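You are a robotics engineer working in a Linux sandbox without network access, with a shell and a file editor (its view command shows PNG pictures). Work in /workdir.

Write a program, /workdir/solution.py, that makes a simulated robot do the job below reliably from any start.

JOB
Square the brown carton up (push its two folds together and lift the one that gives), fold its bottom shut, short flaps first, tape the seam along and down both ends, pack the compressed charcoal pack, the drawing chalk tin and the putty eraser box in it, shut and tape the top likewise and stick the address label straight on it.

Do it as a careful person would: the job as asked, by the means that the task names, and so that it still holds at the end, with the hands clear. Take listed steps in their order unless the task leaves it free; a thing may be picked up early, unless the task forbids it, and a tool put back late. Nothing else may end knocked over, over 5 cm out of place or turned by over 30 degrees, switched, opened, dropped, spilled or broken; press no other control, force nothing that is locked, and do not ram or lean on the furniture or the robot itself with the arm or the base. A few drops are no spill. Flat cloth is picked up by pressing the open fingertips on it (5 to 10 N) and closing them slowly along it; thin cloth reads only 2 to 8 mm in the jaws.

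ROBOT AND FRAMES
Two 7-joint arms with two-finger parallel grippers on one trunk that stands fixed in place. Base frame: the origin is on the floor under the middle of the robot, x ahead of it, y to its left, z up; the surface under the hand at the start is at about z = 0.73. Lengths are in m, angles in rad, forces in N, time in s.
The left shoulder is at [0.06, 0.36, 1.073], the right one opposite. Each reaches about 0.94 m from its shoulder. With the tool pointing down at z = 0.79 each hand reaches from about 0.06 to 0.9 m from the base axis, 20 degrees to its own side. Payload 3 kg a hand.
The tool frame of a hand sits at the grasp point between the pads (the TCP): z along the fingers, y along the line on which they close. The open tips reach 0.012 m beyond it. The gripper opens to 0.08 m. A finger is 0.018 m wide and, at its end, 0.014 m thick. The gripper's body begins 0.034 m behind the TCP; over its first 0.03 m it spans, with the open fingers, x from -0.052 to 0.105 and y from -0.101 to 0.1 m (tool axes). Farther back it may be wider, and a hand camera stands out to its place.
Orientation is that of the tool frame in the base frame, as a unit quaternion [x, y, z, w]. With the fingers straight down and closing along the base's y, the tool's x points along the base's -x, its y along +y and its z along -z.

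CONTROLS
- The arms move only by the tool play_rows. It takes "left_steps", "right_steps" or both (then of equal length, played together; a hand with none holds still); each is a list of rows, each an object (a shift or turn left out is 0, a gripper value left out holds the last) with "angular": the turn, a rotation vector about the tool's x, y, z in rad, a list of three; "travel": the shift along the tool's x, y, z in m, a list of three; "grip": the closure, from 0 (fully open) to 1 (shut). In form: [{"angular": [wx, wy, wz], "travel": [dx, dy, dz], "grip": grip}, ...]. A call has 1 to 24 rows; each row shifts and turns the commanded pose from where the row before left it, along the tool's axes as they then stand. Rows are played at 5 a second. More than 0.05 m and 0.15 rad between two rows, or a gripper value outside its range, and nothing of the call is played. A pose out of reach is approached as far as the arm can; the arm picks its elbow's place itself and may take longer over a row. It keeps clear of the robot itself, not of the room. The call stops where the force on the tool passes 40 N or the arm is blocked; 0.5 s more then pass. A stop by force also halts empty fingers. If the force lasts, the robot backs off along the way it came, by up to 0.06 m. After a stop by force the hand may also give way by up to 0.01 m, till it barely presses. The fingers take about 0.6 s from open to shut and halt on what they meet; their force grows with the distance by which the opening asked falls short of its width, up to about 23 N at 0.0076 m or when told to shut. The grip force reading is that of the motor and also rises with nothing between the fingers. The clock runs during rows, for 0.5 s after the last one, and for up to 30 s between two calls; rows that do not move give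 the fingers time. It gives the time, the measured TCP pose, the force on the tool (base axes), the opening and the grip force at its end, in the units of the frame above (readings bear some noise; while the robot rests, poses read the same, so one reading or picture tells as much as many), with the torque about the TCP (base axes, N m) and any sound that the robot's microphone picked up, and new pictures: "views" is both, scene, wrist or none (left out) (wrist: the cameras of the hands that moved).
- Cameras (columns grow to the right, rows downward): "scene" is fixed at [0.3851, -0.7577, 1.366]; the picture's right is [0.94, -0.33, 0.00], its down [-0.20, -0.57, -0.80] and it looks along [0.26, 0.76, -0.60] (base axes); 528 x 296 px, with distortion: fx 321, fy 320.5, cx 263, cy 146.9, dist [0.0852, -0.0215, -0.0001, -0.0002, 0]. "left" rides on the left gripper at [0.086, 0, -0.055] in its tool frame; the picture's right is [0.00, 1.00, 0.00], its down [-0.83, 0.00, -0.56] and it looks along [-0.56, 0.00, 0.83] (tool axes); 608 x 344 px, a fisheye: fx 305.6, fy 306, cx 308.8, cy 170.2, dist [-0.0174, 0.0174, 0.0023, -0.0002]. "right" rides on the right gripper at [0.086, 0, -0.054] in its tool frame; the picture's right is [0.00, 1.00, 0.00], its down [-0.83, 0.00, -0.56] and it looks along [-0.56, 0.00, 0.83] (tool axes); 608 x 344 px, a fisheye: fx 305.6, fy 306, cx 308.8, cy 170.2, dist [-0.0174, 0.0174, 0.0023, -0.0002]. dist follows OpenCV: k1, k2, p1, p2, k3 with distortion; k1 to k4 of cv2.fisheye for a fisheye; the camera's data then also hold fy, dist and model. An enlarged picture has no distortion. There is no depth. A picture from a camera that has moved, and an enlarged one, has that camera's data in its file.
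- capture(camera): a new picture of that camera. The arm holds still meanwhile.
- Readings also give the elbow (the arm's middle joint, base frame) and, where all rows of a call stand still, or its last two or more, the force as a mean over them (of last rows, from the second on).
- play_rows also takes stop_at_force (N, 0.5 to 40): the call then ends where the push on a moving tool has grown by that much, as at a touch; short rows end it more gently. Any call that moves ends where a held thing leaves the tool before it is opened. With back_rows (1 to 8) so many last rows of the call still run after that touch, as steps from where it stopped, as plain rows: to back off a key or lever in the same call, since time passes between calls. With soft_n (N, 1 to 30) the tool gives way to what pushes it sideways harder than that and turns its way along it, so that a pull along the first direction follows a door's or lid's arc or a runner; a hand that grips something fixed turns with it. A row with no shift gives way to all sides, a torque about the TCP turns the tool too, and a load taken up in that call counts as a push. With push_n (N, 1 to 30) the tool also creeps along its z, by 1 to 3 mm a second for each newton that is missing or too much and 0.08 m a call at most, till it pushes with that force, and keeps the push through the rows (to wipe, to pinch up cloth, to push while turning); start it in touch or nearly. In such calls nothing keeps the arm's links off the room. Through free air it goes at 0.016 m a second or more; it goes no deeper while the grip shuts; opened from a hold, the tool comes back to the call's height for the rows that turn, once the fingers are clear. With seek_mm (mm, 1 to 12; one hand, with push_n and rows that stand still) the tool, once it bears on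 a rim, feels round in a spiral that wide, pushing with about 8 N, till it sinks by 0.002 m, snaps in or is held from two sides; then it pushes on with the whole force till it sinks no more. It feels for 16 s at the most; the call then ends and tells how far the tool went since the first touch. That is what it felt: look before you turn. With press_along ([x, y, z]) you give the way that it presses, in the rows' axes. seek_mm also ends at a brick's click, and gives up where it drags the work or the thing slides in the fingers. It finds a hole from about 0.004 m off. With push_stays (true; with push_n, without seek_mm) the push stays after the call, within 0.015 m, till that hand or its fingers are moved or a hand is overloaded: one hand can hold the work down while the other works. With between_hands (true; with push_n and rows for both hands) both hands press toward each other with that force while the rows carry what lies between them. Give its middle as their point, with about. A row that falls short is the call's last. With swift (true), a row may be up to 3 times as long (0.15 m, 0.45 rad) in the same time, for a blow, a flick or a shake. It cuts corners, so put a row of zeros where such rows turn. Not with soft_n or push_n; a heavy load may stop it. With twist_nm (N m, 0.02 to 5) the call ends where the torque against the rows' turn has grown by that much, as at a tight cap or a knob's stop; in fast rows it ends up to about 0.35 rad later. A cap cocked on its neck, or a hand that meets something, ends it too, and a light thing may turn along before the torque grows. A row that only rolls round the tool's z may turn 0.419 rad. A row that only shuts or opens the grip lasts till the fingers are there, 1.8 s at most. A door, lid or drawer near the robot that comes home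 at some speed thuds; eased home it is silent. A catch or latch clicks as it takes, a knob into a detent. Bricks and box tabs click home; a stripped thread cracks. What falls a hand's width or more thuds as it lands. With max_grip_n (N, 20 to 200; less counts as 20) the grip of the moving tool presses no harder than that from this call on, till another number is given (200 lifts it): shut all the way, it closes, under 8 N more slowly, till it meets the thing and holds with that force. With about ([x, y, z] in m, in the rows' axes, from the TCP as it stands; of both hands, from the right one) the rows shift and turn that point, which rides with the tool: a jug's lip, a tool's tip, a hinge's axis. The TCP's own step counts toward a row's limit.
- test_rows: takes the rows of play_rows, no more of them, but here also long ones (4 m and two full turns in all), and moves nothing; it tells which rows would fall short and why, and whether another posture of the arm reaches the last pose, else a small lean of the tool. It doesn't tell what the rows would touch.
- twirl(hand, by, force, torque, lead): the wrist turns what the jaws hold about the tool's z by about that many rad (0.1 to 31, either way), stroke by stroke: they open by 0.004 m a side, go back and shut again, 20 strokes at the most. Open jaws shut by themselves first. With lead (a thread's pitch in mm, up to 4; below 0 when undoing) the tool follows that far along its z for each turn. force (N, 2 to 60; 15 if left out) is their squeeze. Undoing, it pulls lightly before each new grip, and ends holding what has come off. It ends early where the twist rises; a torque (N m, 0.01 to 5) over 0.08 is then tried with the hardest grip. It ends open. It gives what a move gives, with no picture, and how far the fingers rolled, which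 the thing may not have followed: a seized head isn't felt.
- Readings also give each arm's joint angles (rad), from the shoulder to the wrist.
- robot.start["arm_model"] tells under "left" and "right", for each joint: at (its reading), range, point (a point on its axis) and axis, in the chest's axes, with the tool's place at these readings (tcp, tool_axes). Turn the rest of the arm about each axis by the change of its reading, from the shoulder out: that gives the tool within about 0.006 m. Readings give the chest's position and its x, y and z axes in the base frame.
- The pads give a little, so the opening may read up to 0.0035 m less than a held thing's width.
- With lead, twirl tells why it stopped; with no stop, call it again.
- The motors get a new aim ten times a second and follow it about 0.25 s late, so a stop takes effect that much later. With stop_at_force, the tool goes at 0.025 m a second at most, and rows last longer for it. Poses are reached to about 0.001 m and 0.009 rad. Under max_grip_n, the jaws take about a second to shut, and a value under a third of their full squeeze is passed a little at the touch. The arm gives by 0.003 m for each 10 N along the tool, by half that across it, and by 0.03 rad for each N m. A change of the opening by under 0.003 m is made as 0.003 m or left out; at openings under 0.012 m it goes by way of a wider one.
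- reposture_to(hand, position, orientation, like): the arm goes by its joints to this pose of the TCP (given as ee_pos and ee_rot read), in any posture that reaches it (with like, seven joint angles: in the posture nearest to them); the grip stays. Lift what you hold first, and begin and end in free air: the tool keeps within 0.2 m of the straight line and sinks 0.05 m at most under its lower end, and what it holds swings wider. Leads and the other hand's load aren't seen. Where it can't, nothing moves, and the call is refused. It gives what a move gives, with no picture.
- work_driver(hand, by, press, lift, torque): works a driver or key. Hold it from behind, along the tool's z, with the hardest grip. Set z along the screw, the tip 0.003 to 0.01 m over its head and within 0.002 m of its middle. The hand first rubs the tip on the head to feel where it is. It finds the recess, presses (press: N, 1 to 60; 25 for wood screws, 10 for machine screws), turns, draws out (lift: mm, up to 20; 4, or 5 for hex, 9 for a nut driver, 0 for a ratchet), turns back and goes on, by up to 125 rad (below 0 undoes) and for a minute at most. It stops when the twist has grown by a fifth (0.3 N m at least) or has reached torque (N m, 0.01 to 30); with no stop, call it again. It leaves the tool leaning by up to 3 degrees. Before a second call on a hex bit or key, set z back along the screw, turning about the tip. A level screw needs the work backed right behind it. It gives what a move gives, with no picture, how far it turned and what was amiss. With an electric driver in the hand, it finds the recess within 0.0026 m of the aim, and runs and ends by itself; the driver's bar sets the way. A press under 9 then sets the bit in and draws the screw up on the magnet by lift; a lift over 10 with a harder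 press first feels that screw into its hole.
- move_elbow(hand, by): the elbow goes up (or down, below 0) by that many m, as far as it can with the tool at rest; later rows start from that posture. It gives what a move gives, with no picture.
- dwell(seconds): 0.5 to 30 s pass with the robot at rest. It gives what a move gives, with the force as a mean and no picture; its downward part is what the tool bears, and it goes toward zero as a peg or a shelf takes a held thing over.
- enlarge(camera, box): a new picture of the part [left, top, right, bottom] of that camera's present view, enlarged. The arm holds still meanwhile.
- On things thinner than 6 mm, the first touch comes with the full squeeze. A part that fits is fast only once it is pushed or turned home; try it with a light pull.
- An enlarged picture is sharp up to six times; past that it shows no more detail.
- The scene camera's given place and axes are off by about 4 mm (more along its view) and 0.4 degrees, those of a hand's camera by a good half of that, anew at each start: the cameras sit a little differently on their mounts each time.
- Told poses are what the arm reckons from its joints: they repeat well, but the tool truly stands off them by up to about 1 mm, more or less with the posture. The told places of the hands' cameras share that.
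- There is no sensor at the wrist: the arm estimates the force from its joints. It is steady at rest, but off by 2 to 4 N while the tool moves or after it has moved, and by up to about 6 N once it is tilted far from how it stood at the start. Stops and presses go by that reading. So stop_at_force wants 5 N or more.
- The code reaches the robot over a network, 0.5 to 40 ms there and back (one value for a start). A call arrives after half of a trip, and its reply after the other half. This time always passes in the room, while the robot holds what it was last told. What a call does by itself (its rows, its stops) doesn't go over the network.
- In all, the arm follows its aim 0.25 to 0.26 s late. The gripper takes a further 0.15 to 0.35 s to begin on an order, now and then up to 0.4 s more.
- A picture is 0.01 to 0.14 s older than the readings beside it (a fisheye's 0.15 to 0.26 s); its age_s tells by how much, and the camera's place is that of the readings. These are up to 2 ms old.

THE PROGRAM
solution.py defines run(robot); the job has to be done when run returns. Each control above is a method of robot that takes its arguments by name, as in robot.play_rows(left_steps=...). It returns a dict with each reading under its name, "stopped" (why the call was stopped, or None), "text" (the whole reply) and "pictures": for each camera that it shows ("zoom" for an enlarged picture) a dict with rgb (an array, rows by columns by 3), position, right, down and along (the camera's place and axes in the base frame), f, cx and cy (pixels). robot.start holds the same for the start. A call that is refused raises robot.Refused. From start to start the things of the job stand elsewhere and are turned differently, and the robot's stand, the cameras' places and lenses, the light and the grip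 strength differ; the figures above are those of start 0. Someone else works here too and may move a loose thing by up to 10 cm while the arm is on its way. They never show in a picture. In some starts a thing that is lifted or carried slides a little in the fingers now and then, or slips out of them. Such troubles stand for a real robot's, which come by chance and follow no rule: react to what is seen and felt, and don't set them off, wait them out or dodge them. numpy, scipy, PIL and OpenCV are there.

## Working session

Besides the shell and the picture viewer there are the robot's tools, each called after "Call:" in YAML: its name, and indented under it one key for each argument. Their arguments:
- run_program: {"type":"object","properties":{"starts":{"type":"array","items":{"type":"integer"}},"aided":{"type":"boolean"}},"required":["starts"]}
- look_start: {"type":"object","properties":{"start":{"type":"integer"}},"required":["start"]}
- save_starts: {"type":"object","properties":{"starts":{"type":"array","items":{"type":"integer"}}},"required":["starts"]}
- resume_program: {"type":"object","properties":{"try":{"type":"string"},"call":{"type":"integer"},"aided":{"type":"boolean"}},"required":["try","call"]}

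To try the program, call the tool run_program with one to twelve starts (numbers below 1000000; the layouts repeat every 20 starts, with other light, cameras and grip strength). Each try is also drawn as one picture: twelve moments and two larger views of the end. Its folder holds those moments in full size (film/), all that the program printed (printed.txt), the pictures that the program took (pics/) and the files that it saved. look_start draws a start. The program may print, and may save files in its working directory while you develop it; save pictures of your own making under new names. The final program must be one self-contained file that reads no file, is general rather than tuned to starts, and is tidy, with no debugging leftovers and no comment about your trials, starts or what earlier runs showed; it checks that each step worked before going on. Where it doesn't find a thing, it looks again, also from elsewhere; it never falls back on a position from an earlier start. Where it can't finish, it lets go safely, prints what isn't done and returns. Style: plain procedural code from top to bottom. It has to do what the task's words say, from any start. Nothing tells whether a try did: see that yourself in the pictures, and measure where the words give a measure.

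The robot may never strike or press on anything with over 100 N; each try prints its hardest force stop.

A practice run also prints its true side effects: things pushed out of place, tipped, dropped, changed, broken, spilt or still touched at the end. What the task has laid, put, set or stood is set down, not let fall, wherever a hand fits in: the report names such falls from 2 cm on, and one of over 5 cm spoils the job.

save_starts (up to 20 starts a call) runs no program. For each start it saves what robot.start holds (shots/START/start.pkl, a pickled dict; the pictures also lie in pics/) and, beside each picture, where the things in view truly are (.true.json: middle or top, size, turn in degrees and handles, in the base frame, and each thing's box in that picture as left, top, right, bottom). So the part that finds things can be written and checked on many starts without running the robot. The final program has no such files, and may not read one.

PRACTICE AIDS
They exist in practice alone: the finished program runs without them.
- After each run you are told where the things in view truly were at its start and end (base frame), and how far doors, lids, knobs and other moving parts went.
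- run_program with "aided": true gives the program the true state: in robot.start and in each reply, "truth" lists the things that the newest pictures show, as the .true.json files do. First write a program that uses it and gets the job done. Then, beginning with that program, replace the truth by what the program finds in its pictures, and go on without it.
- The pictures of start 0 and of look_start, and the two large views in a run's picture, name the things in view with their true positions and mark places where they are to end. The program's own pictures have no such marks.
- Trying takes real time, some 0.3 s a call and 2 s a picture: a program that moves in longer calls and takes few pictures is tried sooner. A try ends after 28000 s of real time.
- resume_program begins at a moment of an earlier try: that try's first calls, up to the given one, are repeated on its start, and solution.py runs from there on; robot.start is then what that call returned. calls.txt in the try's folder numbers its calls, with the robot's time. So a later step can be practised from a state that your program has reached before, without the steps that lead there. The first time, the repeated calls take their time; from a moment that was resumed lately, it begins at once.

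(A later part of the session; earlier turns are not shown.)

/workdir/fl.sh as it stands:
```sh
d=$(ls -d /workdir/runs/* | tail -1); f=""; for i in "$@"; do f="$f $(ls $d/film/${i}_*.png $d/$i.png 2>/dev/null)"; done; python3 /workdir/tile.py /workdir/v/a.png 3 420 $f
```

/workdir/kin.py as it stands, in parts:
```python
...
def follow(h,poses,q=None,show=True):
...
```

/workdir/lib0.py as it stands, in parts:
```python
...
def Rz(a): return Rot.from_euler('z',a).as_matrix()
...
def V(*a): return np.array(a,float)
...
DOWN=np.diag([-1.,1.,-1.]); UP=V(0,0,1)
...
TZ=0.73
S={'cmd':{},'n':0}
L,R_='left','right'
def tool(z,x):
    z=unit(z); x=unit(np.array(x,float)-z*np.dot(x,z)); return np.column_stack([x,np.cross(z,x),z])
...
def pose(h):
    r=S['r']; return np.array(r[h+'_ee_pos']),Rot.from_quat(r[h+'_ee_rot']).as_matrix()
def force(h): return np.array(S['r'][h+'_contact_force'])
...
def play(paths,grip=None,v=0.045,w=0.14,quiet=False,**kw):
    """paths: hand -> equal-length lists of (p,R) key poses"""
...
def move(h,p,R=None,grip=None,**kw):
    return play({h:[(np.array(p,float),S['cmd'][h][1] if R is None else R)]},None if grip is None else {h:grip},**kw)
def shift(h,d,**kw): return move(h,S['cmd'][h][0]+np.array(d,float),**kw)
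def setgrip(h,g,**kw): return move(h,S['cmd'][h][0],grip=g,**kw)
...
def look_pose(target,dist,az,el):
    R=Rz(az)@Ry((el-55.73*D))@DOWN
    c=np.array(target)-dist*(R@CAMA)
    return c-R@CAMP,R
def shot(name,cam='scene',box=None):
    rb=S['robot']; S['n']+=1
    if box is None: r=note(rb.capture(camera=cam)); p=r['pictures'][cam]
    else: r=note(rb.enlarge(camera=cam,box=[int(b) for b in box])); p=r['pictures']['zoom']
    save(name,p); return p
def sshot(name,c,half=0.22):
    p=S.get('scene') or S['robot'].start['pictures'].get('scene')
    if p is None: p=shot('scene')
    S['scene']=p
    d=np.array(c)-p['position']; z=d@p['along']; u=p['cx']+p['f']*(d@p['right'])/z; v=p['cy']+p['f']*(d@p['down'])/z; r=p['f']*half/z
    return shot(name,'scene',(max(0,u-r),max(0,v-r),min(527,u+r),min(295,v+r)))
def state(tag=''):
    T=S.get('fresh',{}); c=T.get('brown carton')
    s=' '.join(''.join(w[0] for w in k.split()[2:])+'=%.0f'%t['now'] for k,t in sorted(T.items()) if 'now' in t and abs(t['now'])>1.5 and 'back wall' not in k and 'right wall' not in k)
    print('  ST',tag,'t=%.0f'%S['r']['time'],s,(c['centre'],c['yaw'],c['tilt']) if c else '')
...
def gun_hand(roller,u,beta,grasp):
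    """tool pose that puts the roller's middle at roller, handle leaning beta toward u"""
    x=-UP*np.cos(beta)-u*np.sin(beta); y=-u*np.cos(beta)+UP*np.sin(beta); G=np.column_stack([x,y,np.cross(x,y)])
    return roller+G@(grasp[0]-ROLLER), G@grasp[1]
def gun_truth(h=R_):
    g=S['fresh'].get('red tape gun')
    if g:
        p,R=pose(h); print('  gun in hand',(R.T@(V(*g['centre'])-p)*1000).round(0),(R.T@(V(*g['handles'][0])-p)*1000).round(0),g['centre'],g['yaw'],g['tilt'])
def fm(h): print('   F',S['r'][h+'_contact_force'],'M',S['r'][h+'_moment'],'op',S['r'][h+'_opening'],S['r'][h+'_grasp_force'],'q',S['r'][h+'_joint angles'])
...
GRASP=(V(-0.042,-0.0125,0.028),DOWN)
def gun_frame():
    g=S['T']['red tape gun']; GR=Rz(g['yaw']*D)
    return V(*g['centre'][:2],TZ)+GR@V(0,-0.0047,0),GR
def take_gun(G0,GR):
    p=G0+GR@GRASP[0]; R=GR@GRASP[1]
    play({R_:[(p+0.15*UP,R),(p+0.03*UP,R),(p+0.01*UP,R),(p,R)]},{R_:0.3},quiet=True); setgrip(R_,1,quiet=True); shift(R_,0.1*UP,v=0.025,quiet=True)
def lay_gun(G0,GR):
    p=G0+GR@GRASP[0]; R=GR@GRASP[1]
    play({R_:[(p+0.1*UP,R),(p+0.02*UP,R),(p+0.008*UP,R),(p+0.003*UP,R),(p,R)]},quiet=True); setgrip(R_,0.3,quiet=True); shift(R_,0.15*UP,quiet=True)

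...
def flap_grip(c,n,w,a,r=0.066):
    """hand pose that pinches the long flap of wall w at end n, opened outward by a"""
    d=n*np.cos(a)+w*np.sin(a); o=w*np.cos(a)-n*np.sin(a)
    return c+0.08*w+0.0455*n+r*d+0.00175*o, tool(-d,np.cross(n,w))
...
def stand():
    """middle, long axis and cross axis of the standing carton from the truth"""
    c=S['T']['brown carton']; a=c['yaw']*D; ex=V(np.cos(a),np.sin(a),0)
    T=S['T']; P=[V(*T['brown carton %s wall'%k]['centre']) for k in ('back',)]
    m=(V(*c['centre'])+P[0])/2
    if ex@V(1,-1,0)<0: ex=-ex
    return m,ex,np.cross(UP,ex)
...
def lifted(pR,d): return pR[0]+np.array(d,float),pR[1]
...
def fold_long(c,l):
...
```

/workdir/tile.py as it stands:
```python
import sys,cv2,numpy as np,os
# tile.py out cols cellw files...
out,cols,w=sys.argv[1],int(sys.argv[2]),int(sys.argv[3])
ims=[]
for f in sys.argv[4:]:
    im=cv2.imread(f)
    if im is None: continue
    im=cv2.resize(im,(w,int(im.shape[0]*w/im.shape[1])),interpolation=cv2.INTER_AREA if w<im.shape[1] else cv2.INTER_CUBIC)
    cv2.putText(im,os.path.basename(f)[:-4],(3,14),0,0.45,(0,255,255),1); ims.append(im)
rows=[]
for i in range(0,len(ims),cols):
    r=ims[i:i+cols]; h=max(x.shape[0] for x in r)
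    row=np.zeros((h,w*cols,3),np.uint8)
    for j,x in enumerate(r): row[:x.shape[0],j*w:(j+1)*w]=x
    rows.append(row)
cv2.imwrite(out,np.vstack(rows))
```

```bash
cd /workdir; cat > t1.py <<'EOF'
import kin, numpy as np
exec(open('lib0.py').read())
for h in (L,R_): kin.M[h]['range'][3][0]=0.5
gr=GRASP
for psi,cx in ((50,0.6),(90,0.53),(90,0.6),(90,0.68)):
        print(psi,cx); top=0.176
        w=V(np.cos(psi*D),np.sin(psi*D),0); u=np.cross(UP,w); c=V(cx,-0.18,TZ+top)
        pk=(V(0.55,-0.68,0.9),gr[1])
        path=[pk]+[gun_hand(c+a*u+z*UP,u,b*D,gr) for a,z,b in ((-0.2,0.05,0),(-0.126,-0.05,0),(0,0.012,0),(0.126,0.012,55),(0.126,-0.05,55))]
        q,e,m=kin.follow('right',path)
EOF
python3 t1.py; tail -3 runs/038_start14/calls.txt
```

```text
50 0.6
r [ 0.55 -0.68  0.9 ] err 0.000 marg 0.95 [-0.4   0.35 -0.18  2.09  0.09  0.72 -0.64] wrist [ 0.48 -0.63  1.11] elb [ 0.22 -0.45  1.34]
r [ 0.78 -0.33  1.14] err 0.000 marg 1.02 [-0.43  0.34  0.32  1.84  1.84  1.05  0.87] wrist [ 0.6  -0.44  1.2 ] elb [ 0.23 -0.41  1.34]
r [ 0.73 -0.28  1.04] err 0.000 marg 0.88 [-0.47  0.36  0.41  2.08  1.98  1.08  0.58] wrist [ 0.56 -0.41  1.11] elb [ 0.24 -0.41  1.34]
r [ 0.63 -0.2   1.1 ] err 0.000 marg 0.63 [-0.32 -0.04  0.41  2.4   2.2   1.07  0.61] wrist [ 0.46 -0.33  1.17] elb [ 0.13 -0.35  1.39]
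r [ 0.41 -0.01  1.05] err 0.059 marg 0.00 [ 0.46 -0.3   0.32  2.8   2.86  0.95 -0.79] wrist [ 0.26 -0.16  1.14] elb [ 0.03 -0.35  1.4 ]
r [ 0.41 -0.01  0.99] err 0.065 marg 0.00 [ 0.63 -0.09  0.11  2.82  2.86  1.16 -0.89] wrist [ 0.27 -0.17  1.08] elb [ 0.1  -0.32  1.4 ]
90 0.53
r [ 0.55 -0.68  0.9 ] err 0.000 marg 0.95 [-0.4   0.35 -0.18  2.09  0.09  0.72 -0.64] wrist [ 0.48 -0.63  1.11] elb [ 0.22 -0.45  1.34]
r [ 0.76 -0.18  1.14] err 0.000 marg 0.94 [-0.2   0.62  0.23  1.44  1.45  1.52  1.09] wrist [ 0.69 -0.38  1.18] elb [ 0.31 -0.39  1.28]
r [ 0.69 -0.18  1.04] err 0.000 marg 1.19 [-0.23  0.54  0.23  1.8   1.46  1.52  0.82] wrist [ 0.63 -0.38  1.1 ] elb [ 0.29 -0.4   1.3 ]
r [ 0.56 -0.18  1.1 ] err 0.000 marg 0.78 [-0.26  0.1   0.22  2.26  1.52  1.59  0.78] wrist [ 0.5  -0.38  1.16] elb [ 0.17 -0.37  1.38]
r [ 0.27 -0.18  1.05] err 0.118 marg 0.00 [-0.26 -0.78  0.12  3.04  1.5   1.75 -0.25] wrist [ 0.25 -0.38  1.17] elb [-0.1  -0.31  1.36]
r [ 0.27 -0.18  0.99] err 0.074 marg 0.00 [-0.28 -0.39  0.16  3.04  1.48  1.68 -0.58] wrist [ 0.27 -0.39  1.1 ] elb [ 0.02 -0.33  1.4 ]
90 0.6
r [ 0.55 -0.68  0.9 ] err 0.000 marg 0.95 [-0.4   0.35 -0.18  2.09  0.09  0.72 -0.64] wrist [ 0.48 -0.63  1.11] elb [ 0.22 -0.45  1.34]
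r [ 0.83 -0.18  1.14] err 0.000 marg 0.47 [-0.16  0.92  0.25  0.97  1.38  1.52  1.27] wrist [ 0.75 -0.38  1.17] elb [ 0.36 -0.39  1.2 ]
r [ 0.76 -0.18  1.04] err 0.000 marg 0.98 [-0.22  0.74  0.25  1.48  1.42  1.5   0.94] wrist [ 0.69 -0.38  1.09] elb [ 0.33 -0.4   1.25]
r [ 0.63 -0.18  1.1 ] err 0.000 marg 1.02 [-0.28  0.29  0.26  2.02  1.5   1.55  0.85] wrist [ 0.57 -0.38  1.16] elb [ 0.23 -0.39  1.35]
r [ 0.34 -0.18  1.05] err 0.000 marg 0.09 [-0.25 -0.41  0.15  2.95  1.51  1.68 -0.37] wrist [ 0.29 -0.38  1.12] elb [ 0.01 -0.33  1.4 ]
r [ 0.34 -0.18  0.99] err 0.000 marg 0.12 [-0.24 -0.16  0.15  2.92  1.49  1.63 -0.58] wrist [ 0.31 -0.38  1.07] elb [ 0.09 -0.36  1.4 ]
90 0.68
r [ 0.55 -0.68  0.9 ] err 0.000 marg 0.95 [-0.4   0.35 -0.18  2.09  0.09  0.72 -0.64] wrist [ 0.48 -0.63  1.11] elb [ 0.22 -0.45  1.34]
r [ 0.91 -0.18  1.14] err 0.428 marg 0.00 [-0.05  1.5   1.45  0.5   0.13  1.65  1.67] wrist [ 0.76 -0.2   1.1 ] elb [ 0.38 -0.3   1.09]
r [ 0.84 -0.18  1.04] err 0.000 marg 0.46 [-0.38  1.18  0.76  0.96  0.92  1.33  1.23] wrist [ 0.76 -0.38  1.07] elb [ 0.37 -0.43  1.14]
r [ 0.71 -0.18  1.1 ] err 0.000 marg 1.10 [-0.56  0.59  0.66  1.7   1.29  1.36  0.98] wrist [ 0.64 -0.38  1.15] elb [ 0.28 -0.44  1.3 ]
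r [ 0.42 -0.18  1.05] err 0.000 marg 0.33 [-0.57 -0.18  0.49  2.71  1.54  1.69 -0.37] wrist [ 0.37 -0.38  1.12] elb [ 0.09 -0.34  1.4 ]
r [ 0.42 -0.18  0.99] err 0.000 marg 0.36 [-0.49  0.04  0.42  2.68  1.5   1.58 -0.54] wrist [ 0.39 -0.38  1.07] elb [ 0.15 -0.37  1.39]
55 124.5 s play_rows
56 124.6 s capture
57 124.6 s enlarge
```

```bash
cd /workdir; cat >> lib0.py <<'EOF'
def carry(c,w,c1,psi,lift=0.004):
    p,R=flap_grip(c,UP,w,0); a0=np.arctan2(w[1],w[0])
    play({L:[(p+0.08*UP,R),(p+0.02*UP,R),(p,R)]},{L:0.4}); setgrip(L,1)
    path=[]
    for s in np.linspace(0,1,5):
        a=a0+(psi-a0)*s; path.append(flap_grip(c+(c1-c)*s+lift*UP,UP,V(np.cos(a),np.sin(a),0),0))
    play({L:path+[lifted(path[-1],-lift*UP)]},v=0.015,w=0.08); state('carried')
    setgrip(L,0.5); shift(L,0.07*UP)
def straddle(c,u,a,depth,tau=25*D):
    R=tool(-UP*np.cos(tau)-u*np.sin(tau),u)
    return c+a*u+(0.049-depth)*UP-R@V(0.009,0,0.012),R
def side_hold(c,u,a,depth,tau=35*D,s=0.062):
    w=np.cross(u,UP); R=tool(-UP*np.cos(tau)-w*np.sin(tau),w)
    return c+a*u+s*w+(0.049-depth)*UP-R@V(0.009,0,0.012),R
EOF
cat > e1.py <<'EOF'
def job():
    S['hush']=1
    c,l,w=stand()
    move(R_,V(0.45,-0.5,1.1),DOWN)
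    carry(c,w,V(0.62,-0.18,c[2]),90*D)
    c,l,w=stand(); fold_long(c,l)
    c,l,w=stand(); u=-l
    play({R_:[(V(0.5,-0.5,1.05),DOWN)],L:[(V(0.55,-0.1,1.08),DOWN)]})
    play({L:[straddle(c,u,0.06,-0.1),straddle(c,u,0.06,-0.05)]},{L:0})
    move(L,*straddle(c,u,0.06,0.002),v=0.01); state('held'); fm(L)
    move(R_,V(0.5,-0.68,1.0),DOWN); shot('gun',R_)
    take_gun(*gun_frame()); fm(R_)
    g=lambda a,z,b:gun_hand(c+a*u+(0.049+z)*UP,u,b*D,GRASP)
    play({R_:[(V(0.6,-0.55,1.1),DOWN),lifted(g(-0.16,0.03,0),-0.15*w),g(-0.16,0.03,0),g(-0.14,-0.05,0)]}); fm(R_); gun_truth()
    sshot('s',c,0.3); state()
EOF
cat lib0.py e1.py > solution.py; sed -n 37,46p runs/038_start14/calls.txt
```

```text
37 74.8 s play_rows
38 79.5 s play_rows
39 88.1 s dwell
40 90.2 s play_rows
41 91.7 s play_rows
42 97.0 s play_rows
43 99.4 s play_rows
44 100.9 s play_rows
45 101.9 s play_rows
46 102.8 s play_rows
```

Call:
resume_program:
  try: "038_start14"
  call: 41
  aided: true

```text
start 14: the program crashed; ended at 140 s after 23 calls; force stops 0; side effects: parcel back bottom is still touched; parcel front bottom is still touched; picture: runs/039_start14/film.png
truly, at the start (base frame, m): brown carton middle [0.643, -0.105, 0.732], turned -90.0 degrees; compressed charcoal pack middle [0.626, 0.267, 0.76], turned -90.0 degrees; brown carton inside top [0.603, -0.105, 0.813], turned -90.0 degrees; drawing chalk tin middle [0.536, 0.282, 0.759], turned -90.0 degrees; putty eraser box middle [0.546, 0.167, 0.765], turned 0.0 degrees; address label middle [0.76, 0.14, 0.805], turned -90.0 degrees; order board middle [0.581, 0.237, 0.746], turned -90.0 degrees; brown carton front bottom flap middle [0.557, -0.105, 0.732], turned to 0.0 degrees (shut 90.0, open 0.0);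 brown carton left bottom flap middle [0.561, -0.075, 0.738], turned to 0.0 degrees (shut 90.0, open 0.0); brown carton left wall middle [0.643, -0.075, 0.738], turned to 2.0 degrees (shut 90.0, open 0.0); brown carton back bottom flap middle [0.557, -0.265, 0.741], turned to 0.0 degrees (shut 90.0, open 0.0); brown carton back wall middle [0.643, -0.265, 0.741], turned to 178.0 degrees (shut 90.0, open 0.0); brown carton right bottom flap middle [0.561, -0.295, 0.735], turned to -0.0 degrees (shut 90.0, open 0.0); brown carton right wall middle [0.643, -0.295, 0.735], turned to 2.0 degrees (shut 90.0, open 0.0); brown carton left top flap middle [0.725, -0.075, 0.738], turned to 0.0 degrees (shut 90.0, open 0.0); brown carton front top flap middle [0.729, -0.105, 0.732], turned to 0.0 degrees (shut 90.0, open 0.0)
truly, at the end (base frame, m): brown carton middle [0.615, -0.262, 0.856], turned 0.0 degrees; compressed charcoal pack middle [0.626, 0.267, 0.76], turned -90.0 degrees; brown carton inside top [0.616, -0.18, 0.896], turned 0.0 degrees; putty eraser box middle [0.546, 0.167, 0.765], turned 0.0 degrees; address label middle [0.76, 0.14, 0.805], turned -90.0 degrees; brown carton left bottom flap middle [0.546, -0.18, 0.899], turned to 89.5 degrees (shut 90.0, open 0.0); brown carton front bottom flap middle [0.616, -0.221, 0.906], turned to 85.1 degrees (shut 90.0, open 0.0); brown carton back bottom flap middle [0.619, -0.139, 0.905], turned to 85.8 degrees (shut 90.0, open 0.0); brown carton left wall middle [0.506, -0.179, 0.856], turned to 88.7 degrees (shut 90.0, open 0.0); brown carton right bottom flap middle [0.689, -0.179, 0.899], turned to 89.5 degrees (shut 90.0, open 0.0); brown carton left top flap middle [0.506, -0.179, 0.774], turned to -0.0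 degrees (shut 90.0, open 0.0); brown carton front top flap middle [0.615, -0.261, 0.77], turned to 1.0 degrees (shut 90.0, open 0.0); brown carton right wall middle [0.729, -0.18, 0.856], turned to 88.7 degrees (shut 90.0, open 0.0); brown carton right top flap middle [0.729, -0.181, 0.774], turned to -0.0 degrees (shut 90.0, open 0.0); red tape gun middle [0.634, -0.696, 0.759], turned 10.0 degrees; label feeder middle [0.786, 0.14, 0.767], turned -90.0 degrees
truly, parts that move: brown carton front bottom flap turns from 90 (shut) to 0 (open) degrees: 0 at the start, 0 to 90.3 on the way, 85.1 at the end; brown carton left bottom flap turns from 90 (shut) to 0 (open) degrees: 0 at the start, 0 to 146 on the way, 89.5 at the end; brown carton left wall turns from 90 (shut) to 0 (open) degrees: 2 at the start, 2 to 89.6 on the way, 88.7 at the end; brown carton back bottom flap turns from 90 (shut) to 0 (open) degrees: 0 at the start, -0.2 to 90.3 on the way, 85.8 at the end; brown carton back wall turns from 90 (shut) to 0 (open) degrees: 178 at the start, 90.4 to 178 on the way, 91.3 at the end; brown carton right bottom flap turns from 90 (shut) to 0 (open) degrees: -0 at the start, -0 to 143.7 on the way, 89.5 at the end; brown carton right wall turns from 90 (shut) to 0 (open) degrees: 2 at the start, 2 to 89.6 on the way, 88.7 at the end; brown carton left top flap turns from 90 (shut) to 0 (open) degrees: 0 at the start, 0 to 0 on the way, -0 at the end
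  ST carried t=103 lbf=88 lw=88 rbf=86 ([0.614, -0.261, 0.856], 0.0, 90)
  ST  t=114 lbf=88 lw=88 rbf=86 ([0.615, -0.261, 0.856], 0.0, 90)
  ST 15 t=115 bbf=14 fbf=14 lbf=88 lw=88 rbf=87 ([0.615, -0.261, 0.856], 0.0, 90)
[1.3 6.5 1.4] [-1.6 -4.2  2.3]
  ST 30 t=116 bbf=29 fbf=28 lbf=88 lw=88 rbf=87 ([0.615, -0.261, 0.856], 0.0, 90)
[1.  6.4 1.7] [ 1.  -5.8  4.8]
  ST 45 t=117 bbf=43 fbf=41 lbf=88 lw=89 rbf=88 ([0.615, -0.261, 0.856], 0.0, 90)
[1.  7.4 1.4] [-0.5 -6.6  2.7]
  ST 60 t=118 bbf=55 fbf=55 lbf=88 lw=89 rbf=88 ([0.616, -0.262, 0.856], 0.0, 90)
[1.3 7.1 2.2] [-1.5 -6.   5.1]
  ST 75 t=119 bbf=71 fbf=71 lbf=89 lw=88 rbf=89 ([0.616, -0.262, 0.856], 0.0, 90)
[0.7 5.6 5.6] [-0.8 -4.2  7.4]
  ST 90 t=120 bbf=89 fbf=87 lbf=90 lw=88 rbf=90 ([0.616, -0.262, 0.856], 0.0, 90)
[2.  3.5 6.3] [-2.1 -2.7  7.8]
  ST 94 t=121 bbf=90 fbf=90 lbf=90 lw=88 rbf=90 ([0.616, -0.262, 0.856], 0.0, 90)
[0.6 3.7 8.1] [-0.8 -2.7  9.5]
  ST rest t=130 bbf=53 fbf=53 lbf=88 lw=89 rbf=88 ([0.615, -0.262, 0.856], 0.0, 90)
  ST held t=138 bbf=85 fbf=85 lbf=90 lw=89 rbf=90 ([0.615, -0.262, 0.856], 0.0, 90)
   F [1.7, -0.7, 11.0] M [0.16, 0.21, 0.13] op 0.0792 0.1 q [1.283, 0.686, -0.489, 1.663, -0.075, 0.579, 0.99]
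Traceback (most recent call last):
  File "solution.py", line 7, in run
    try: job()
         ~~~^^
  File "solution.py", line 271, in job
    take_gun(*gun_frame()); fm(R_)
              ~~~~~~~~~^^
  File "solution.py", line 121, in gun_frame
    g=S['T']['red tape gun']; GR=Rz(g['yaw']*D)
      ~~~~~~^^^^^^^^^^^^^^^^
KeyError: 'red tape gun'
```

```bash
cd /workdir; sh fl.sh 08 09 10 11 s halt
```

```text
(no output)
```

View /workdir/v/a.png

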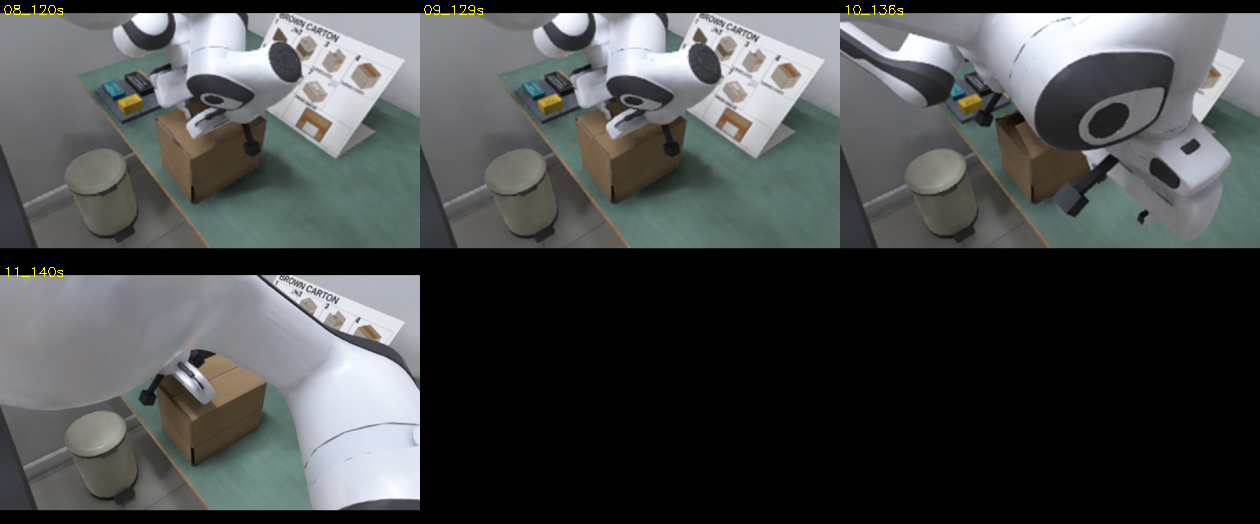

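```bash
cd /workdir; cat > e1.py <<'EOF'
def job():
    S['hush']=1
    c=V(0.617,-0.18,0.856); u=V(-1,0,0); w=V(0,1,0)
    shift(L,-0.003*UP); state(); fm(L)
    take_gun(V(0.634,-0.696,TZ)+Rz(10*D)@V(0,-0.0047,0),Rz(10*D)); fm(R_)
    g=lambda a,z,b:gun_hand(c+a*u+(0.049+z)*UP,u,b*D,GRASP)
    play({R_:[(V(0.6,-0.55,1.1),DOWN),lifted(g(-0.15,-0.02,0),-0.17*w),g(-0.15,-0.03,0),g(-0.135,-0.05,0)]}); fm(R_); gun_truth()
    sshot('s0',c+V(0.1,0,0.05),0.2); state()
    for a in (-0.128,-0.125,-0.122):
        move(R_,*g(a,-0.05,0),v=0.003); state(a); print(force(L),force(R_))
    for a,z in ((-0.122,-0.025),(-0.122,0),(-0.1195,0.006),(-0.1135,0.009),(-0.09,0.009)):
        move(R_,*g(a,z,0),v=0.008); state((a,z)); print(force(L),force(R_))
    sshot('s',c+V(0.1,0,0.05),0.2); shot('l',L); shot('r',R_); print(list(S['fresh']))
EOF
cat lib0.py e1.py > solution.py; tail -3 runs/039_start14/calls.txt
```

```text
62 138.2 s play_rows
63 139.9 s play_rows
64 139.9 s capture
```

Call:
resume_program:
  try: "039_start14"
  call: 63
  aided: true

```text
start 14: the program ran to its end; ended at 161 s after 19 calls; force stops 0; side effects: parcel back bottom is still touched; parcel front bottom is still touched; parcel gun is still touched; picture: runs/040_start14/film.png
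truly, at the start (base frame, m): brown carton middle [0.643, -0.105, 0.732], turned -90.0 degrees; compressed charcoal pack middle [0.626, 0.267, 0.76], turned -90.0 degrees; brown carton inside top [0.603, -0.105, 0.813], turned -90.0 degrees; drawing chalk tin middle [0.536, 0.282, 0.759], turned -90.0 degrees; putty eraser box middle [0.546, 0.167, 0.765], turned 0.0 degrees; address label middle [0.76, 0.14, 0.805], turned -90.0 degrees; order board middle [0.581, 0.237, 0.746], turned -90.0 degrees; brown carton front bottom flap middle [0.557, -0.105, 0.732], turned to 0.0 degrees (shut 90.0, open 0.0); brown carton left bottom flap middle [0.561, -0.075, 0.738], turned to 0.0 degrees (shut 90.0, open 0.0); brown carton left wall middle [0.643, -0.075, 0.738], turned to 2.0 degrees (shut 90.0, open 0.0); brown carton back bottom flap middle [0.557, -0.265, 0.741], turned to 0.0 degrees (shut 90.0, open 0.0); brown carton back wall middle [0.643, -0.265, 0.741], turned to 178.0 degrees (shut 90.0, open 0.0); brown carton right bottom flap middle [0.561, -0.295, 0.735], turned to -0.0 degrees (shut 90.0, open 0.0); brown carton right wall middle [0.643, -0.295, 0.735], turned to 2.0 degrees (shut 90.0, open 0.0); brown carton left top flap middle [0.725, -0.075, 0.738], turned to 0.0 degrees (shut 90.0, open 0.0); brown carton front top flap middle [0.729, -0.105, 0.732], turned to 0.0 degrees (shut 90.0, open 0.0)
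truly, at the end (base frame, m): brown carton middle [0.615, -0.262, 0.856], turned 0.0 degrees; compressed charcoal pack middle [0.626, 0.267, 0.76], turned -90.0 degrees; brown carton inside top [0.616, -0.18, 0.896], turned 0.0 degrees; drawing chalk tin middle [0.536, 0.282, 0.759], turned -90.0 degrees; putty eraser box middle [0.546, 0.167, 0.765], turned 0.0 degrees; address label middle [0.76, 0.14, 0.805], turned -90.0 degrees; brown carton left bottom flap middle [0.546, -0.18, 0.898], turned to 89.7 degrees (shut 90.0, open 0.0); brown carton front bottom flap middle [0.615, -0.221, 0.902], turned to 90.0 degrees (shut 90.0, open 0.0); red tape gun middle [0.757, -0.175, 1.057], turned 89.0 degrees; brown carton back bottom flap middle [0.619, -0.139, 0.902], turned to 90.0 degrees (shut 90.0, open 0.0); brown carton left wall middle [0.506, -0.179, 0.856], turned to 88.6 degrees (shut 90.0, open 0.0); brown carton back wall middle [0.62, -0.098, 0.856], turned to 91.4 degrees (shut 90.0, open 0.0); brown carton right bottom flap middle [0.689, -0.18, 0.898], turned to 89.7 degrees (shut 90.0, open 0.0); brown carton left top flap middle [0.506, -0.179, 0.774], turned to -0.0 degrees (shut 90.0, open 0.0); brown carton front top flap middle [0.615, -0.261, 0.77], turned to 1.2 degrees (shut 90.0, open 0.0); brown carton right wall middle [0.729, -0.181, 0.856], turned to 88.6 degrees (shut 90.0, open 0.0)
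truly, parts that move: brown carton front bottom flap turns from 90 (shut) to 0 (open) degrees: 0 at the start, 0 to 90.3 on the way, 90 at the end; brown carton left bottom flap turns from 90 (shut) to 0 (open) degrees: 0 at the start, 0 to 90 on the way, 89.7 at the end; brown carton left wall turns from 90 (shut) to 0 (open) degrees: 2 at the start, 2 to 89.6 on the way, 88.6 at the end; brown carton back bottom flap turns from 90 (shut) to 0 (open) degrees: 0 at the start, -0.2 to 90.3 on the way, 90 at the end; brown carton back wall turns from 90 (shut) to 0 (open) degrees: 178 at the start, 90.4 to 178 on the way, 91.4 at the end; brown carton right bottom flap turns from 90 (shut) to 0 (open) degrees: -0 at the start, -0 to 90 on the way, 89.7 at the end; brown carton right wall turns from 90 (shut) to 0 (open) degrees: 2 at the start, 2 to 89.6 on the way, 88.6 at the end; brown carton left top flap turns from 90 (shut) to 0 (open) degrees: 0 at the start, 0 to 0 on the way, -0 at the end
  ST  t=141 bbf=88 fbf=88 lbf=90 lw=89 rbf=90 ([0.615, -0.262, 0.856], 0.0, 90)
   F [1.2, -0.6, 12.8] M [0.19, 0.23, 0.15] op 0.0792 0.0 q [1.281, 0.689, -0.489, 1.665, -0.075, 0.576, 0.991]
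   F [-1.0, 0.5, -2.6] M [-0.19, 0.12, 0.25] op 0.022 34.6 q [-0.044, 0.67, -0.599, 1.822, 0.497, 0.808, -1.072]
   F [-3.0, 0.8, -1.4] M [-0.41, -0.02, -0.2] op 0.022 34.8 q [0.054, 0.815, -0.133, 1.344, 1.63, 1.66, 0.986]
  gun in hand [-42.  17.  -1.] [51.  0. -1.] [0.801, -0.175, 0.999] 76.0 91
  ST  t=152 bbf=90 fbf=89 lbf=90 lw=89 rbf=90 ([0.615, -0.262, 0.856], 0.0, 90)
  ST -0.128 t=153 bbf=90 fbf=89 lbf=90 lw=89 rbf=90 ([0.615, -0.262, 0.856], 0.0, 90)
[ 0.6 -0.8 11.6] [-1.3  1.8 -3.6]
  ST -0.125 t=154 bbf=90 fbf=89 lbf=90 lw=89 rbf=90 ([0.615, -0.262, 0.856], 0.0, 90)
[ 0.5 -0.7 11.6] [-0.5  1.3 -2.5]
TEXT ['heard: rip']
  ST -0.122 t=155 bbf=90 fbf=89 lbf=90 lw=89 rbf=90 ([0.615, -0.262, 0.856], 0.0, 90)
[ 0.2 -0.6 11.8] [ 2.5  0.5 -0.7]
  ST (-0.122, -0.025) t=156 bbf=90 fbf=89 lbf=90 lw=89 rbf=90 ([0.615, -0.262, 0.856], 0.0, 90)
[ 0.4 -0.5 11.5] [ 0.4  0.5 -3.4]
TEXT ['heard: rip']
  ST (-0.122, 0) t=158 bbf=90 fbf=89 lbf=90 lw=89 rbf=90 ([0.615, -0.262, 0.856], 0.0, 90)
[ 0.3 -0.4 11.7] [-1.4 -0.4 -2. ]
  ST (-0.1195, 0.006) t=158 bbf=90 fbf=89 lbf=90 lw=89 rbf=90 ([0.615, -0.262, 0.856], 0.0, 90)
[ 0.3 -0.5 11.7] [-2.9  0.7 -3.6]
  ST (-0.1135, 0.009) t=159 bbf=90 fbf=89 lbf=90 lw=89 rbf=90 ([0.615, -0.262, 0.856], 0.0, 90)
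[ 0.5 -0.5 11.1] [-3.   0.8 -1.3]
  ST (-0.09, 0.009) t=161 bbf=90 fbf=90 lbf=90 lw=89 rbf=90 ([0.615, -0.262, 0.856], 0.0, 90)
[ 1.  -1.5 11.2] [-3.6  2.1  1.3]
['brown carton', 'compressed charcoal pack', 'brown carton inside', 'drawing chalk tin', 'putty eraser box', 'address label', 'brown carton left bottom flap', 'brown carton front bottom flap', 'red tape gun', 'brown carton back bottom flap', 'brown carton left wall', 'brown carton back wall', 'brown carton right bottom flap', 'brown carton left top flap', 'brown carton front top flap', 'brown carton right wall']
```

```bash
cd /workdir; sh fl.sh 11 s0 s l r halt
```

```text
(no output)
```

View /workdir/v/a.png

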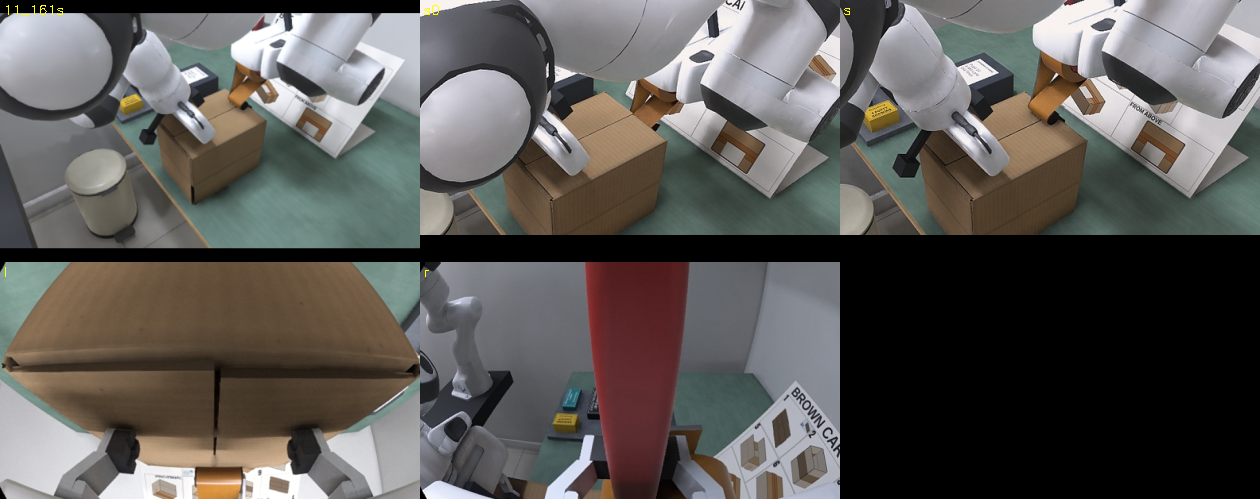

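```bash
cd /workdir; cat > e1.py <<'EOF'
def job():
    S['hush']=1
    c=V(0.617,-0.18,0.856); u=V(-1,0,0); w=V(0,1,0)
    g=lambda a,z,b:gun_hand(c+a*u+(0.049+z)*UP,u,b*D,GRASP)
    off=pose(R_)[0]-g(-0.09,0.009,0)[0]; S['cmd'][R_]=g(-0.09,0.009,0)
    move(R_,*g(-0.06,0.007,0),v=0.008); state(); print(force(L),force(R_))
    shift(L,0.012*UP,v=0.004); state('left off'); print(force(L),force(R_))
    play({L:[straddle(c,u,0.08,-0.06),lifted(side_hold(c,u,0.0,-0.06),0.12*w),side_hold(c,u,0.0,-0.02)]}); state()
    shot('l',L)
    move(L,*side_hold(c,u,0.0,0.005),v=0.005); state('side'); print(force(L),force(R_))
    for a,z,b in ((0,0.007,0),(0.06,0.007,25),(0.1135,0.008,55),(0.1195,0.006,55),(0.122,0,55),(0.122,-0.025,55),(0.122,-0.05,55),(0.122,-0.05,45),(0.122,-0.05,38),(0.122,-0.05,30),(0.14,-0.05,30),(0.17,-0.02,30)):
        move(R_,*g(a,z,b),v=0.01,w=0.07); state((a,z,b)); print(force(L),force(R_))
        if (a,z,b) in ((0.06,0.007,25),(0.122,-0.05,55)): sshot('s%d'%b,c+V(0,0,0.05),0.2)
    play({R_:[g(0.17,0.05,30),lifted(g(0.1,0.05,0),-0.3*w)]})
    shift(L,0.1*UP+0.1*w); state()
    sshot('s',c+V(0,0,0.05),0.2); shot('l2',L)
EOF
cat lib0.py e1.py > solution.py; tail -4 runs/040_start14/calls.txt
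```

```text
79 160.9 s play_rows
80 160.9 s enlarge
81 161.0 s capture
82 161.0 s capture
```

Call:
resume_program:
  try: "040_start14"
  call: 79
  aided: true

```text
start 14: the program ran to its end; ended at 193 s after 24 calls; force stops 0; side effects: parcel gun is still touched; picture: runs/041_start14/film.png
truly, at the start (base frame, m): brown carton middle [0.643, -0.105, 0.732], turned -90.0 degrees; compressed charcoal pack middle [0.626, 0.267, 0.76], turned -90.0 degrees; brown carton inside top [0.603, -0.105, 0.813], turned -90.0 degrees; drawing chalk tin middle [0.536, 0.282, 0.759], turned -90.0 degrees; putty eraser box middle [0.546, 0.167, 0.765], turned 0.0 degrees; address label middle [0.76, 0.14, 0.805], turned -90.0 degrees; order board middle [0.581, 0.237, 0.746], turned -90.0 degrees; brown carton front bottom flap middle [0.557, -0.105, 0.732], turned to 0.0 degrees (shut 90.0, open 0.0); brown carton left bottom flap middle [0.561, -0.075, 0.738], turned to 0.0 degrees (shut 90.0, open 0.0); brown carton left wall middle [0.643, -0.075, 0.738], turned to 2.0 degrees (shut 90.0, open 0.0); brown carton back bottom flap middle [0.557, -0.265, 0.741], turned to 0.0 degrees (shut 90.0, open 0.0); brown carton back wall middle [0.643, -0.265, 0.741], turned to 178.0 degrees (shut 90.0, open 0.0); brown carton right bottom flap middle [0.561, -0.295, 0.735], turned to -0.0 degrees (shut 90.0, open 0.0); brown carton right wall middle [0.643, -0.295, 0.735], turned to 2.0 degrees (shut 90.0, open 0.0); brown carton left top flap middle [0.725, -0.075, 0.738], turned to 0.0 degrees (shut 90.0, open 0.0); brown carton front top flap middle [0.729, -0.105, 0.732], turned to 0.0 degrees (shut 90.0, open 0.0)
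truly, at the end (base frame, m): brown carton middle [0.616, -0.254, 0.856], turned 0.0 degrees; compressed charcoal pack middle [0.626, 0.267, 0.76], turned -90.0 degrees; brown carton inside top [0.616, -0.172, 0.896], turned 0.0 degrees; putty eraser box middle [0.546, 0.167, 0.765], turned 0.0 degrees; address label middle [0.76, 0.14, 0.805], turned -90.0 degrees; red tape gun middle [0.568, -0.476, 1.097], turned 68.0 degrees; brown carton back bottom flap middle [0.619, -0.131, 0.902], turned to 90.3 degrees (shut 90.0, open 0.0); brown carton back wall middle [0.619, -0.09, 0.856], turned to 91.4 degrees (shut 90.0, open 0.0); brown carton right bottom flap middle [0.689, -0.171, 0.898], turned to 90.0 degrees (shut 90.0, open 0.0); brown carton left bottom flap middle [0.546, -0.173, 0.898], turned to 90.0 degrees (shut 90.0, open 0.0); brown carton front bottom flap middle [0.616, -0.213, 0.902], turned to 90.3 degrees (shut 90.0, open 0.0); brown carton right wall middle [0.729, -0.172, 0.856], turned to 88.6 degrees (shut 90.0, open 0.0); brown carton left wall middle [0.506, -0.172, 0.856], turned to 88.6 degrees (shut 90.0, open 0.0); brown carton back top flap middle [0.619, -0.092, 0.77], turned to 1.7 degrees (shut 90.0, open 0.0); brown carton right top flap middle [0.729, -0.172, 0.774], turned to -0.0 degrees (shut 90.0, open 0.0); brown carton left top flap middle [0.506, -0.172, 0.774], turned to -0.0 degrees (shut 90.0, open 0.0)
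truly, parts that move: brown carton front bottom flap turns from 90 (shut) to 0 (open) degrees: 0 at the start, 0 to 90.3 on the way, 90.3 at the end; brown carton left bottom flap turns from 90 (shut) to 0 (open) degrees: 0 at the start, 0 to 90 on the way, 90 at the end; brown carton left wall turns from 90 (shut) to 0 (open) degrees: 2 at the start, 2 to 88.7 on the way, 88.6 at the end; brown carton back bottom flap turns from 90 (shut) to 0 (open) degrees: 0 at the start, 0 to 90.3 on the way, 90.3 at the end; brown carton back wall turns from 90 (shut) to 0 (open) degrees: 178 at the start, 91.3 to 178 on the way, 91.4 at the end; brown carton right bottom flap turns from 90 (shut) to 0 (open) degrees: -0 at the start, -0 to 90 on the way, 90 at the end; brown carton right wall turns from 90 (shut) to 0 (open) degrees: 2 at the start, 2 to 88.7 on the way, 88.6 at the end; brown carton left top flap turns from 90 (shut) to 0 (open) degrees: 0 at the start, 0 to 0 on the way, -0 at the end
TEXT ['heard: rip']
  ST  t=162 bbf=90 fbf=90 lbf=90 lw=89 rbf=90 ([0.615, -0.262, 0.856], 0.0, 90)
[ 1.2 -1.3 10.7] [-0.5 -0.2  4.5]
  ST left off t=163 bbf=90 fbf=90 lbf=90 lw=89 rbf=90 ([0.615, -0.261, 0.856], 0.0, 90)
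[ 1.5 -1.2  1.9] [-0.7 -0.1  5. ]
  ST  t=167 bbf=90 fbf=90 lbf=90 lw=89 rbf=90 ([0.615, -0.261, 0.856], 0.0, 90)
  ST side t=169 bbf=90 fbf=90 lbf=90 lw=89 ([0.615, -0.262, 0.856], 0.0, 90)
[-1.6  1.2 17.3] [1.  0.6 5.3]
TEXT ['heard: rip, rip']
  ST (0, 0.007, 0) t=171 bbf=90 fbf=90 lbf=90 lw=89 ([0.615, -0.262, 0.856], 0.0, 90)
[-1.5  1.1 17.2] [-1.8  1.7  4.6]
TEXT ['heard: rip, rip']
  ST (0.06, 0.007, 25) t=174 bbf=90 fbf=90 lbf=90 lw=89 ([0.615, -0.262, 0.856], 0.0, 90)
[-0.8  0.5 16.7] [-2.3  1.   4.5]
TEXT ['heard: rip']
  ST (0.1135, 0.008, 55) t=178 bbf=90 fbf=90 ftf=2 lbf=90 lw=89 ([0.615, -0.262, 0.856], 0.0, 90)
[-2.   0.9 18. ] [-0.9  1.1 -3.2]
  ST (0.1195, 0.006, 55) t=179 bbf=90 fbf=90 ftf=2 lbf=90 lw=89 ([0.615, -0.262, 0.856], 0.0, 90)
[-1.2  0.5 17.3] [-2.4  0.5 -0.8]
  ST (0.122, 0, 55) t=180 bbf=90 fbf=90 ftf=2 lbf=90 lw=89 ([0.615, -0.262, 0.856], 0.0, 90)
[-1.6  0.4 17.8] [-2.4  1.  -1.2]
TEXT ['heard: rip']
  ST (0.122, -0.025, 55) t=181 bbf=90 fbf=90 ftf=2 lbf=90 lw=89 ([0.615, -0.262, 0.856], 0.0, 90)
[-1.2  0.6 17.3] [-5.5  0.8 -1.4]
  ST (0.122, -0.05, 55) t=182 bbf=90 fbf=90 ftf=2 lbf=90 lw=89 ([0.615, -0.262, 0.856], 0.0, 90)
[-1.5  0.4 17.9] [-6.4  1.8  0.4]
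  ST (0.122, -0.05, 45) t=183 bbf=90 fbf=90 lbf=90 lw=89 rbf=90 ([0.615, -0.262, 0.856], 0.0, 90)
[-0.5  0.4 17. ] [-5.   1.1 -2.4]
TEXT ['heard: snap']
  ST (0.122, -0.05, 38) t=184 bbf=90 fbf=90 lbf=90 lw=89 rbf=90 ([0.616, -0.262, 0.856], 0.0, 90)
[ 0.5 -0.5 17.2] [-7.7  1.4  1.1]
  ST (0.122, -0.05, 30) t=186 bbf=90 fbf=90 lbf=90 lw=89 rbf=90 ([0.617, -0.262, 0.856], 0.0, 90)
[ 1.4 -0.3 17.4] [-7.5  0.7 -0.5]
  ST (0.14, -0.05, 30) t=186 bbf=90 fbf=90 lbf=90 lw=89 rbf=90 ([0.617, -0.262, 0.856], 0.0, 90)
[ 1.8  0.  17. ] [-1.7  0.1 -1.6]
  ST (0.17, -0.02, 30) t=188 bbf=90 fbf=90 lbf=90 lw=89 rbf=90 ([0.617, -0.262, 0.856], 0.0, 90)
[ 1.5  0.5 17.2] [-1.1  0.3 -2.7]
  ST  t=193 bbf=90 btf=2 fbf=90 lbf=90 lw=89 rbf=90 ([0.616, -0.254, 0.856], 0.0, 90)
```

```bash
cd /workdir; sh fl.sh l s25 s55 11 s l2 halt
```

```text
(no output)
```

View /workdir/v/a.png

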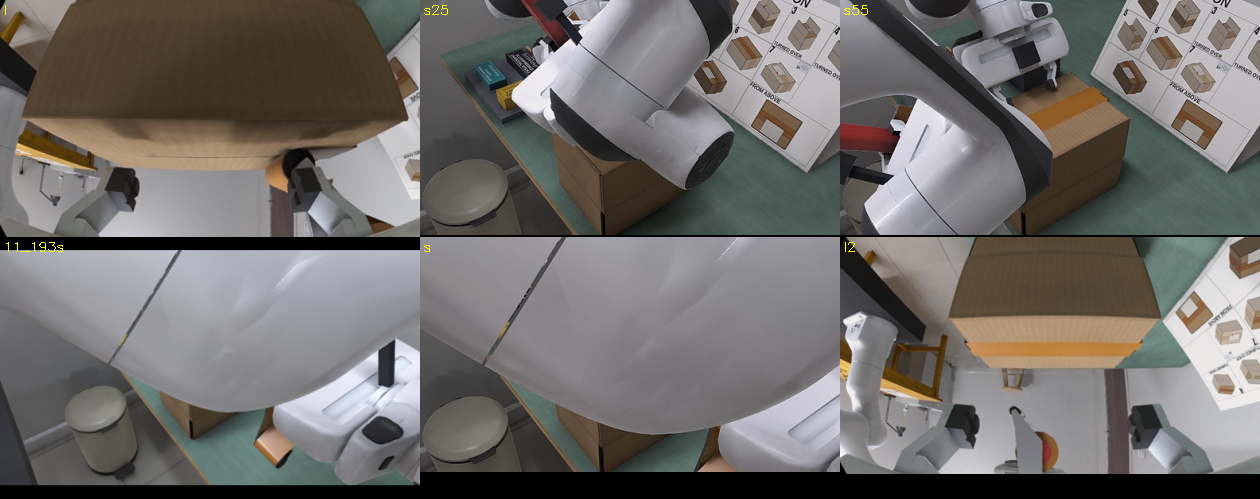

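```bash
cd /workdir
cat > e1.py <<'EOF'
def job():
    S['hush']=1
    c=V(0.617,-0.172,0.856); u=V(-1,0,0); w=V(0,1,0)
    move(R_,V(0.55,-0.6,1.05),DOWN)
    lay_gun(V(0.634,-0.696,TZ)+Rz(10*D)@V(0,-0.0047,0),Rz(10*D))
    move(R_,V(0.3,-0.55,1.05),DOWN)
    sshot('s',c+V(0,0,0.0),0.2)
    move(L,V(0.5,0.05,1.1),DOWN)
    move(R_,V(0.6,-0.5,1.05),DOWN)
    move(R_,*look_pose(c+V(0.11,0,0.03),0.3,135*D,50*D)); shot('far',R_)
    move(R_,V(0.6,-0.5,1.1),DOWN)
EOF
cat lib0.py e1.py > solution.py; tail -4 runs/041_start14/calls.txt
```

```text
100 190.5 s play_rows
101 192.6 s play_rows
102 192.7 s enlarge
103 192.7 s capture
```

Call:
resume_program:
  try: "041_start14"
  call: 101
  aided: true

```text
start 14: the program ran to its end; ended at 217 s after 12 calls; force stops 0; side effects: none; picture: runs/042_start14/film.png
truly, at the start (base frame, m): brown carton middle [0.643, -0.105, 0.732], turned -90.0 degrees; compressed charcoal pack middle [0.626, 0.267, 0.76], turned -90.0 degrees; brown carton inside top [0.603, -0.105, 0.813], turned -90.0 degrees; drawing chalk tin middle [0.536, 0.282, 0.759], turned -90.0 degrees; putty eraser box middle [0.546, 0.167, 0.765], turned 0.0 degrees; address label middle [0.76, 0.14, 0.805], turned -90.0 degrees; order board middle [0.581, 0.237, 0.746], turned -90.0 degrees; brown carton front bottom flap middle [0.557, -0.105, 0.732], turned to 0.0 degrees (shut 90.0, open 0.0); brown carton left bottom flap middle [0.561, -0.075, 0.738], turned to 0.0 degrees (shut 90.0, open 0.0); brown carton left wall middle [0.643, -0.075, 0.738], turned to 2.0 degrees (shut 90.0, open 0.0); brown carton back bottom flap middle [0.557, -0.265, 0.741], turned to 0.0 degrees (shut 90.0, open 0.0); brown carton back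 wall middle [0.643, -0.265, 0.741], turned to 178.0 degrees (shut 90.0, open 0.0); brown carton right bottom flap middle [0.561, -0.295, 0.735], turned to -0.0 degrees (shut 90.0, open 0.0); brown carton right wall middle [0.643, -0.295, 0.735], turned to 2.0 degrees (shut 90.0, open 0.0); brown carton left top flap middle [0.725, -0.075, 0.738], turned to 0.0 degrees (shut 90.0, open 0.0); brown carton front top flap middle [0.729, -0.105, 0.732], turned to 0.0 degrees (shut 90.0, open 0.0)
truly, at the end (base frame, m): brown carton middle [0.616, -0.254, 0.856], turned 0.0 degrees; compressed charcoal pack middle [0.626, 0.267, 0.76], turned -90.0 degrees; brown carton inside top [0.616, -0.172, 0.896], turned 0.0 degrees; drawing chalk tin middle [0.536, 0.282, 0.759], turned -90.0 degrees; putty eraser box middle [0.546, 0.167, 0.765], turned 0.0 degrees; address label middle [0.76, 0.14, 0.805], turned -90.0 degrees; brown carton back bottom flap middle [0.619, -0.131, 0.902], turned to 90.3 degrees (shut 90.0, open 0.0); brown carton left bottom flap middle [0.546, -0.173, 0.898], turned to 90.0 degrees (shut 90.0, open 0.0); brown carton back wall middle [0.619, -0.09, 0.856], turned to 91.4 degrees (shut 90.0, open 0.0); brown carton left wall middle [0.506, -0.172, 0.856], turned to 88.6 degrees (shut 90.0, open 0.0); brown carton front bottom flap middle [0.616, -0.213, 0.902], turned to 90.3 degrees (shut 90.0, open 0.0); brown carton right bottom flap middle [0.689, -0.171, 0.898], turned to 90.0 degrees (shut 90.0, open 0.0); red tape gun middle [0.633, -0.697, 0.759], turned 10.0 degrees; brown carton left top flap middle [0.506, -0.172, 0.774], turned to -0.0 degrees (shut 90.0, open 0.0); brown carton right wall middle [0.729, -0.172, 0.856], turned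 to 88.6 degrees (shut 90.0, open 0.0); brown carton front top flap middle [0.616, -0.254, 0.77], turned to 0.4 degrees (shut 90.0, open 0.0)
truly, parts that move: brown carton front bottom flap turns from 90 (shut) to 0 (open) degrees: 0 at the start, 0 to 90.3 on the way, 90.3 at the end; brown carton left bottom flap turns from 90 (shut) to 0 (open) degrees: 0 at the start, 0 to 90 on the way, 90 at the end; brown carton left wall turns from 90 (shut) to 0 (open) degrees: 2 at the start, 2 to 88.6 on the way, 88.6 at the end; brown carton back bottom flap turns from 90 (shut) to 0 (open) degrees: 0 at the start, 0 to 90.3 on the way, 90.3 at the end; brown carton back wall turns from 90 (shut) to 0 (open) degrees: 178 at the start, 91.4 to 178 on the way, 91.4 at the end; brown carton right bottom flap turns from 90 (shut) to 0 (open) degrees: -0 at the start, -0 to 90 on the way, 90 at the end; brown carton right wall turns from 90 (shut) to 0 (open) degrees: 2 at the start, 2 to 88.6 on the way, 88.6 at the end; brown carton left top flap turns from 90 (shut) to 0 (open) degrees: 0 at the start, 0 to 0 on the way, -0 at the end
```

```bash
cd /workdir; sh fl.sh s far halt
```

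```text
(no output)
```

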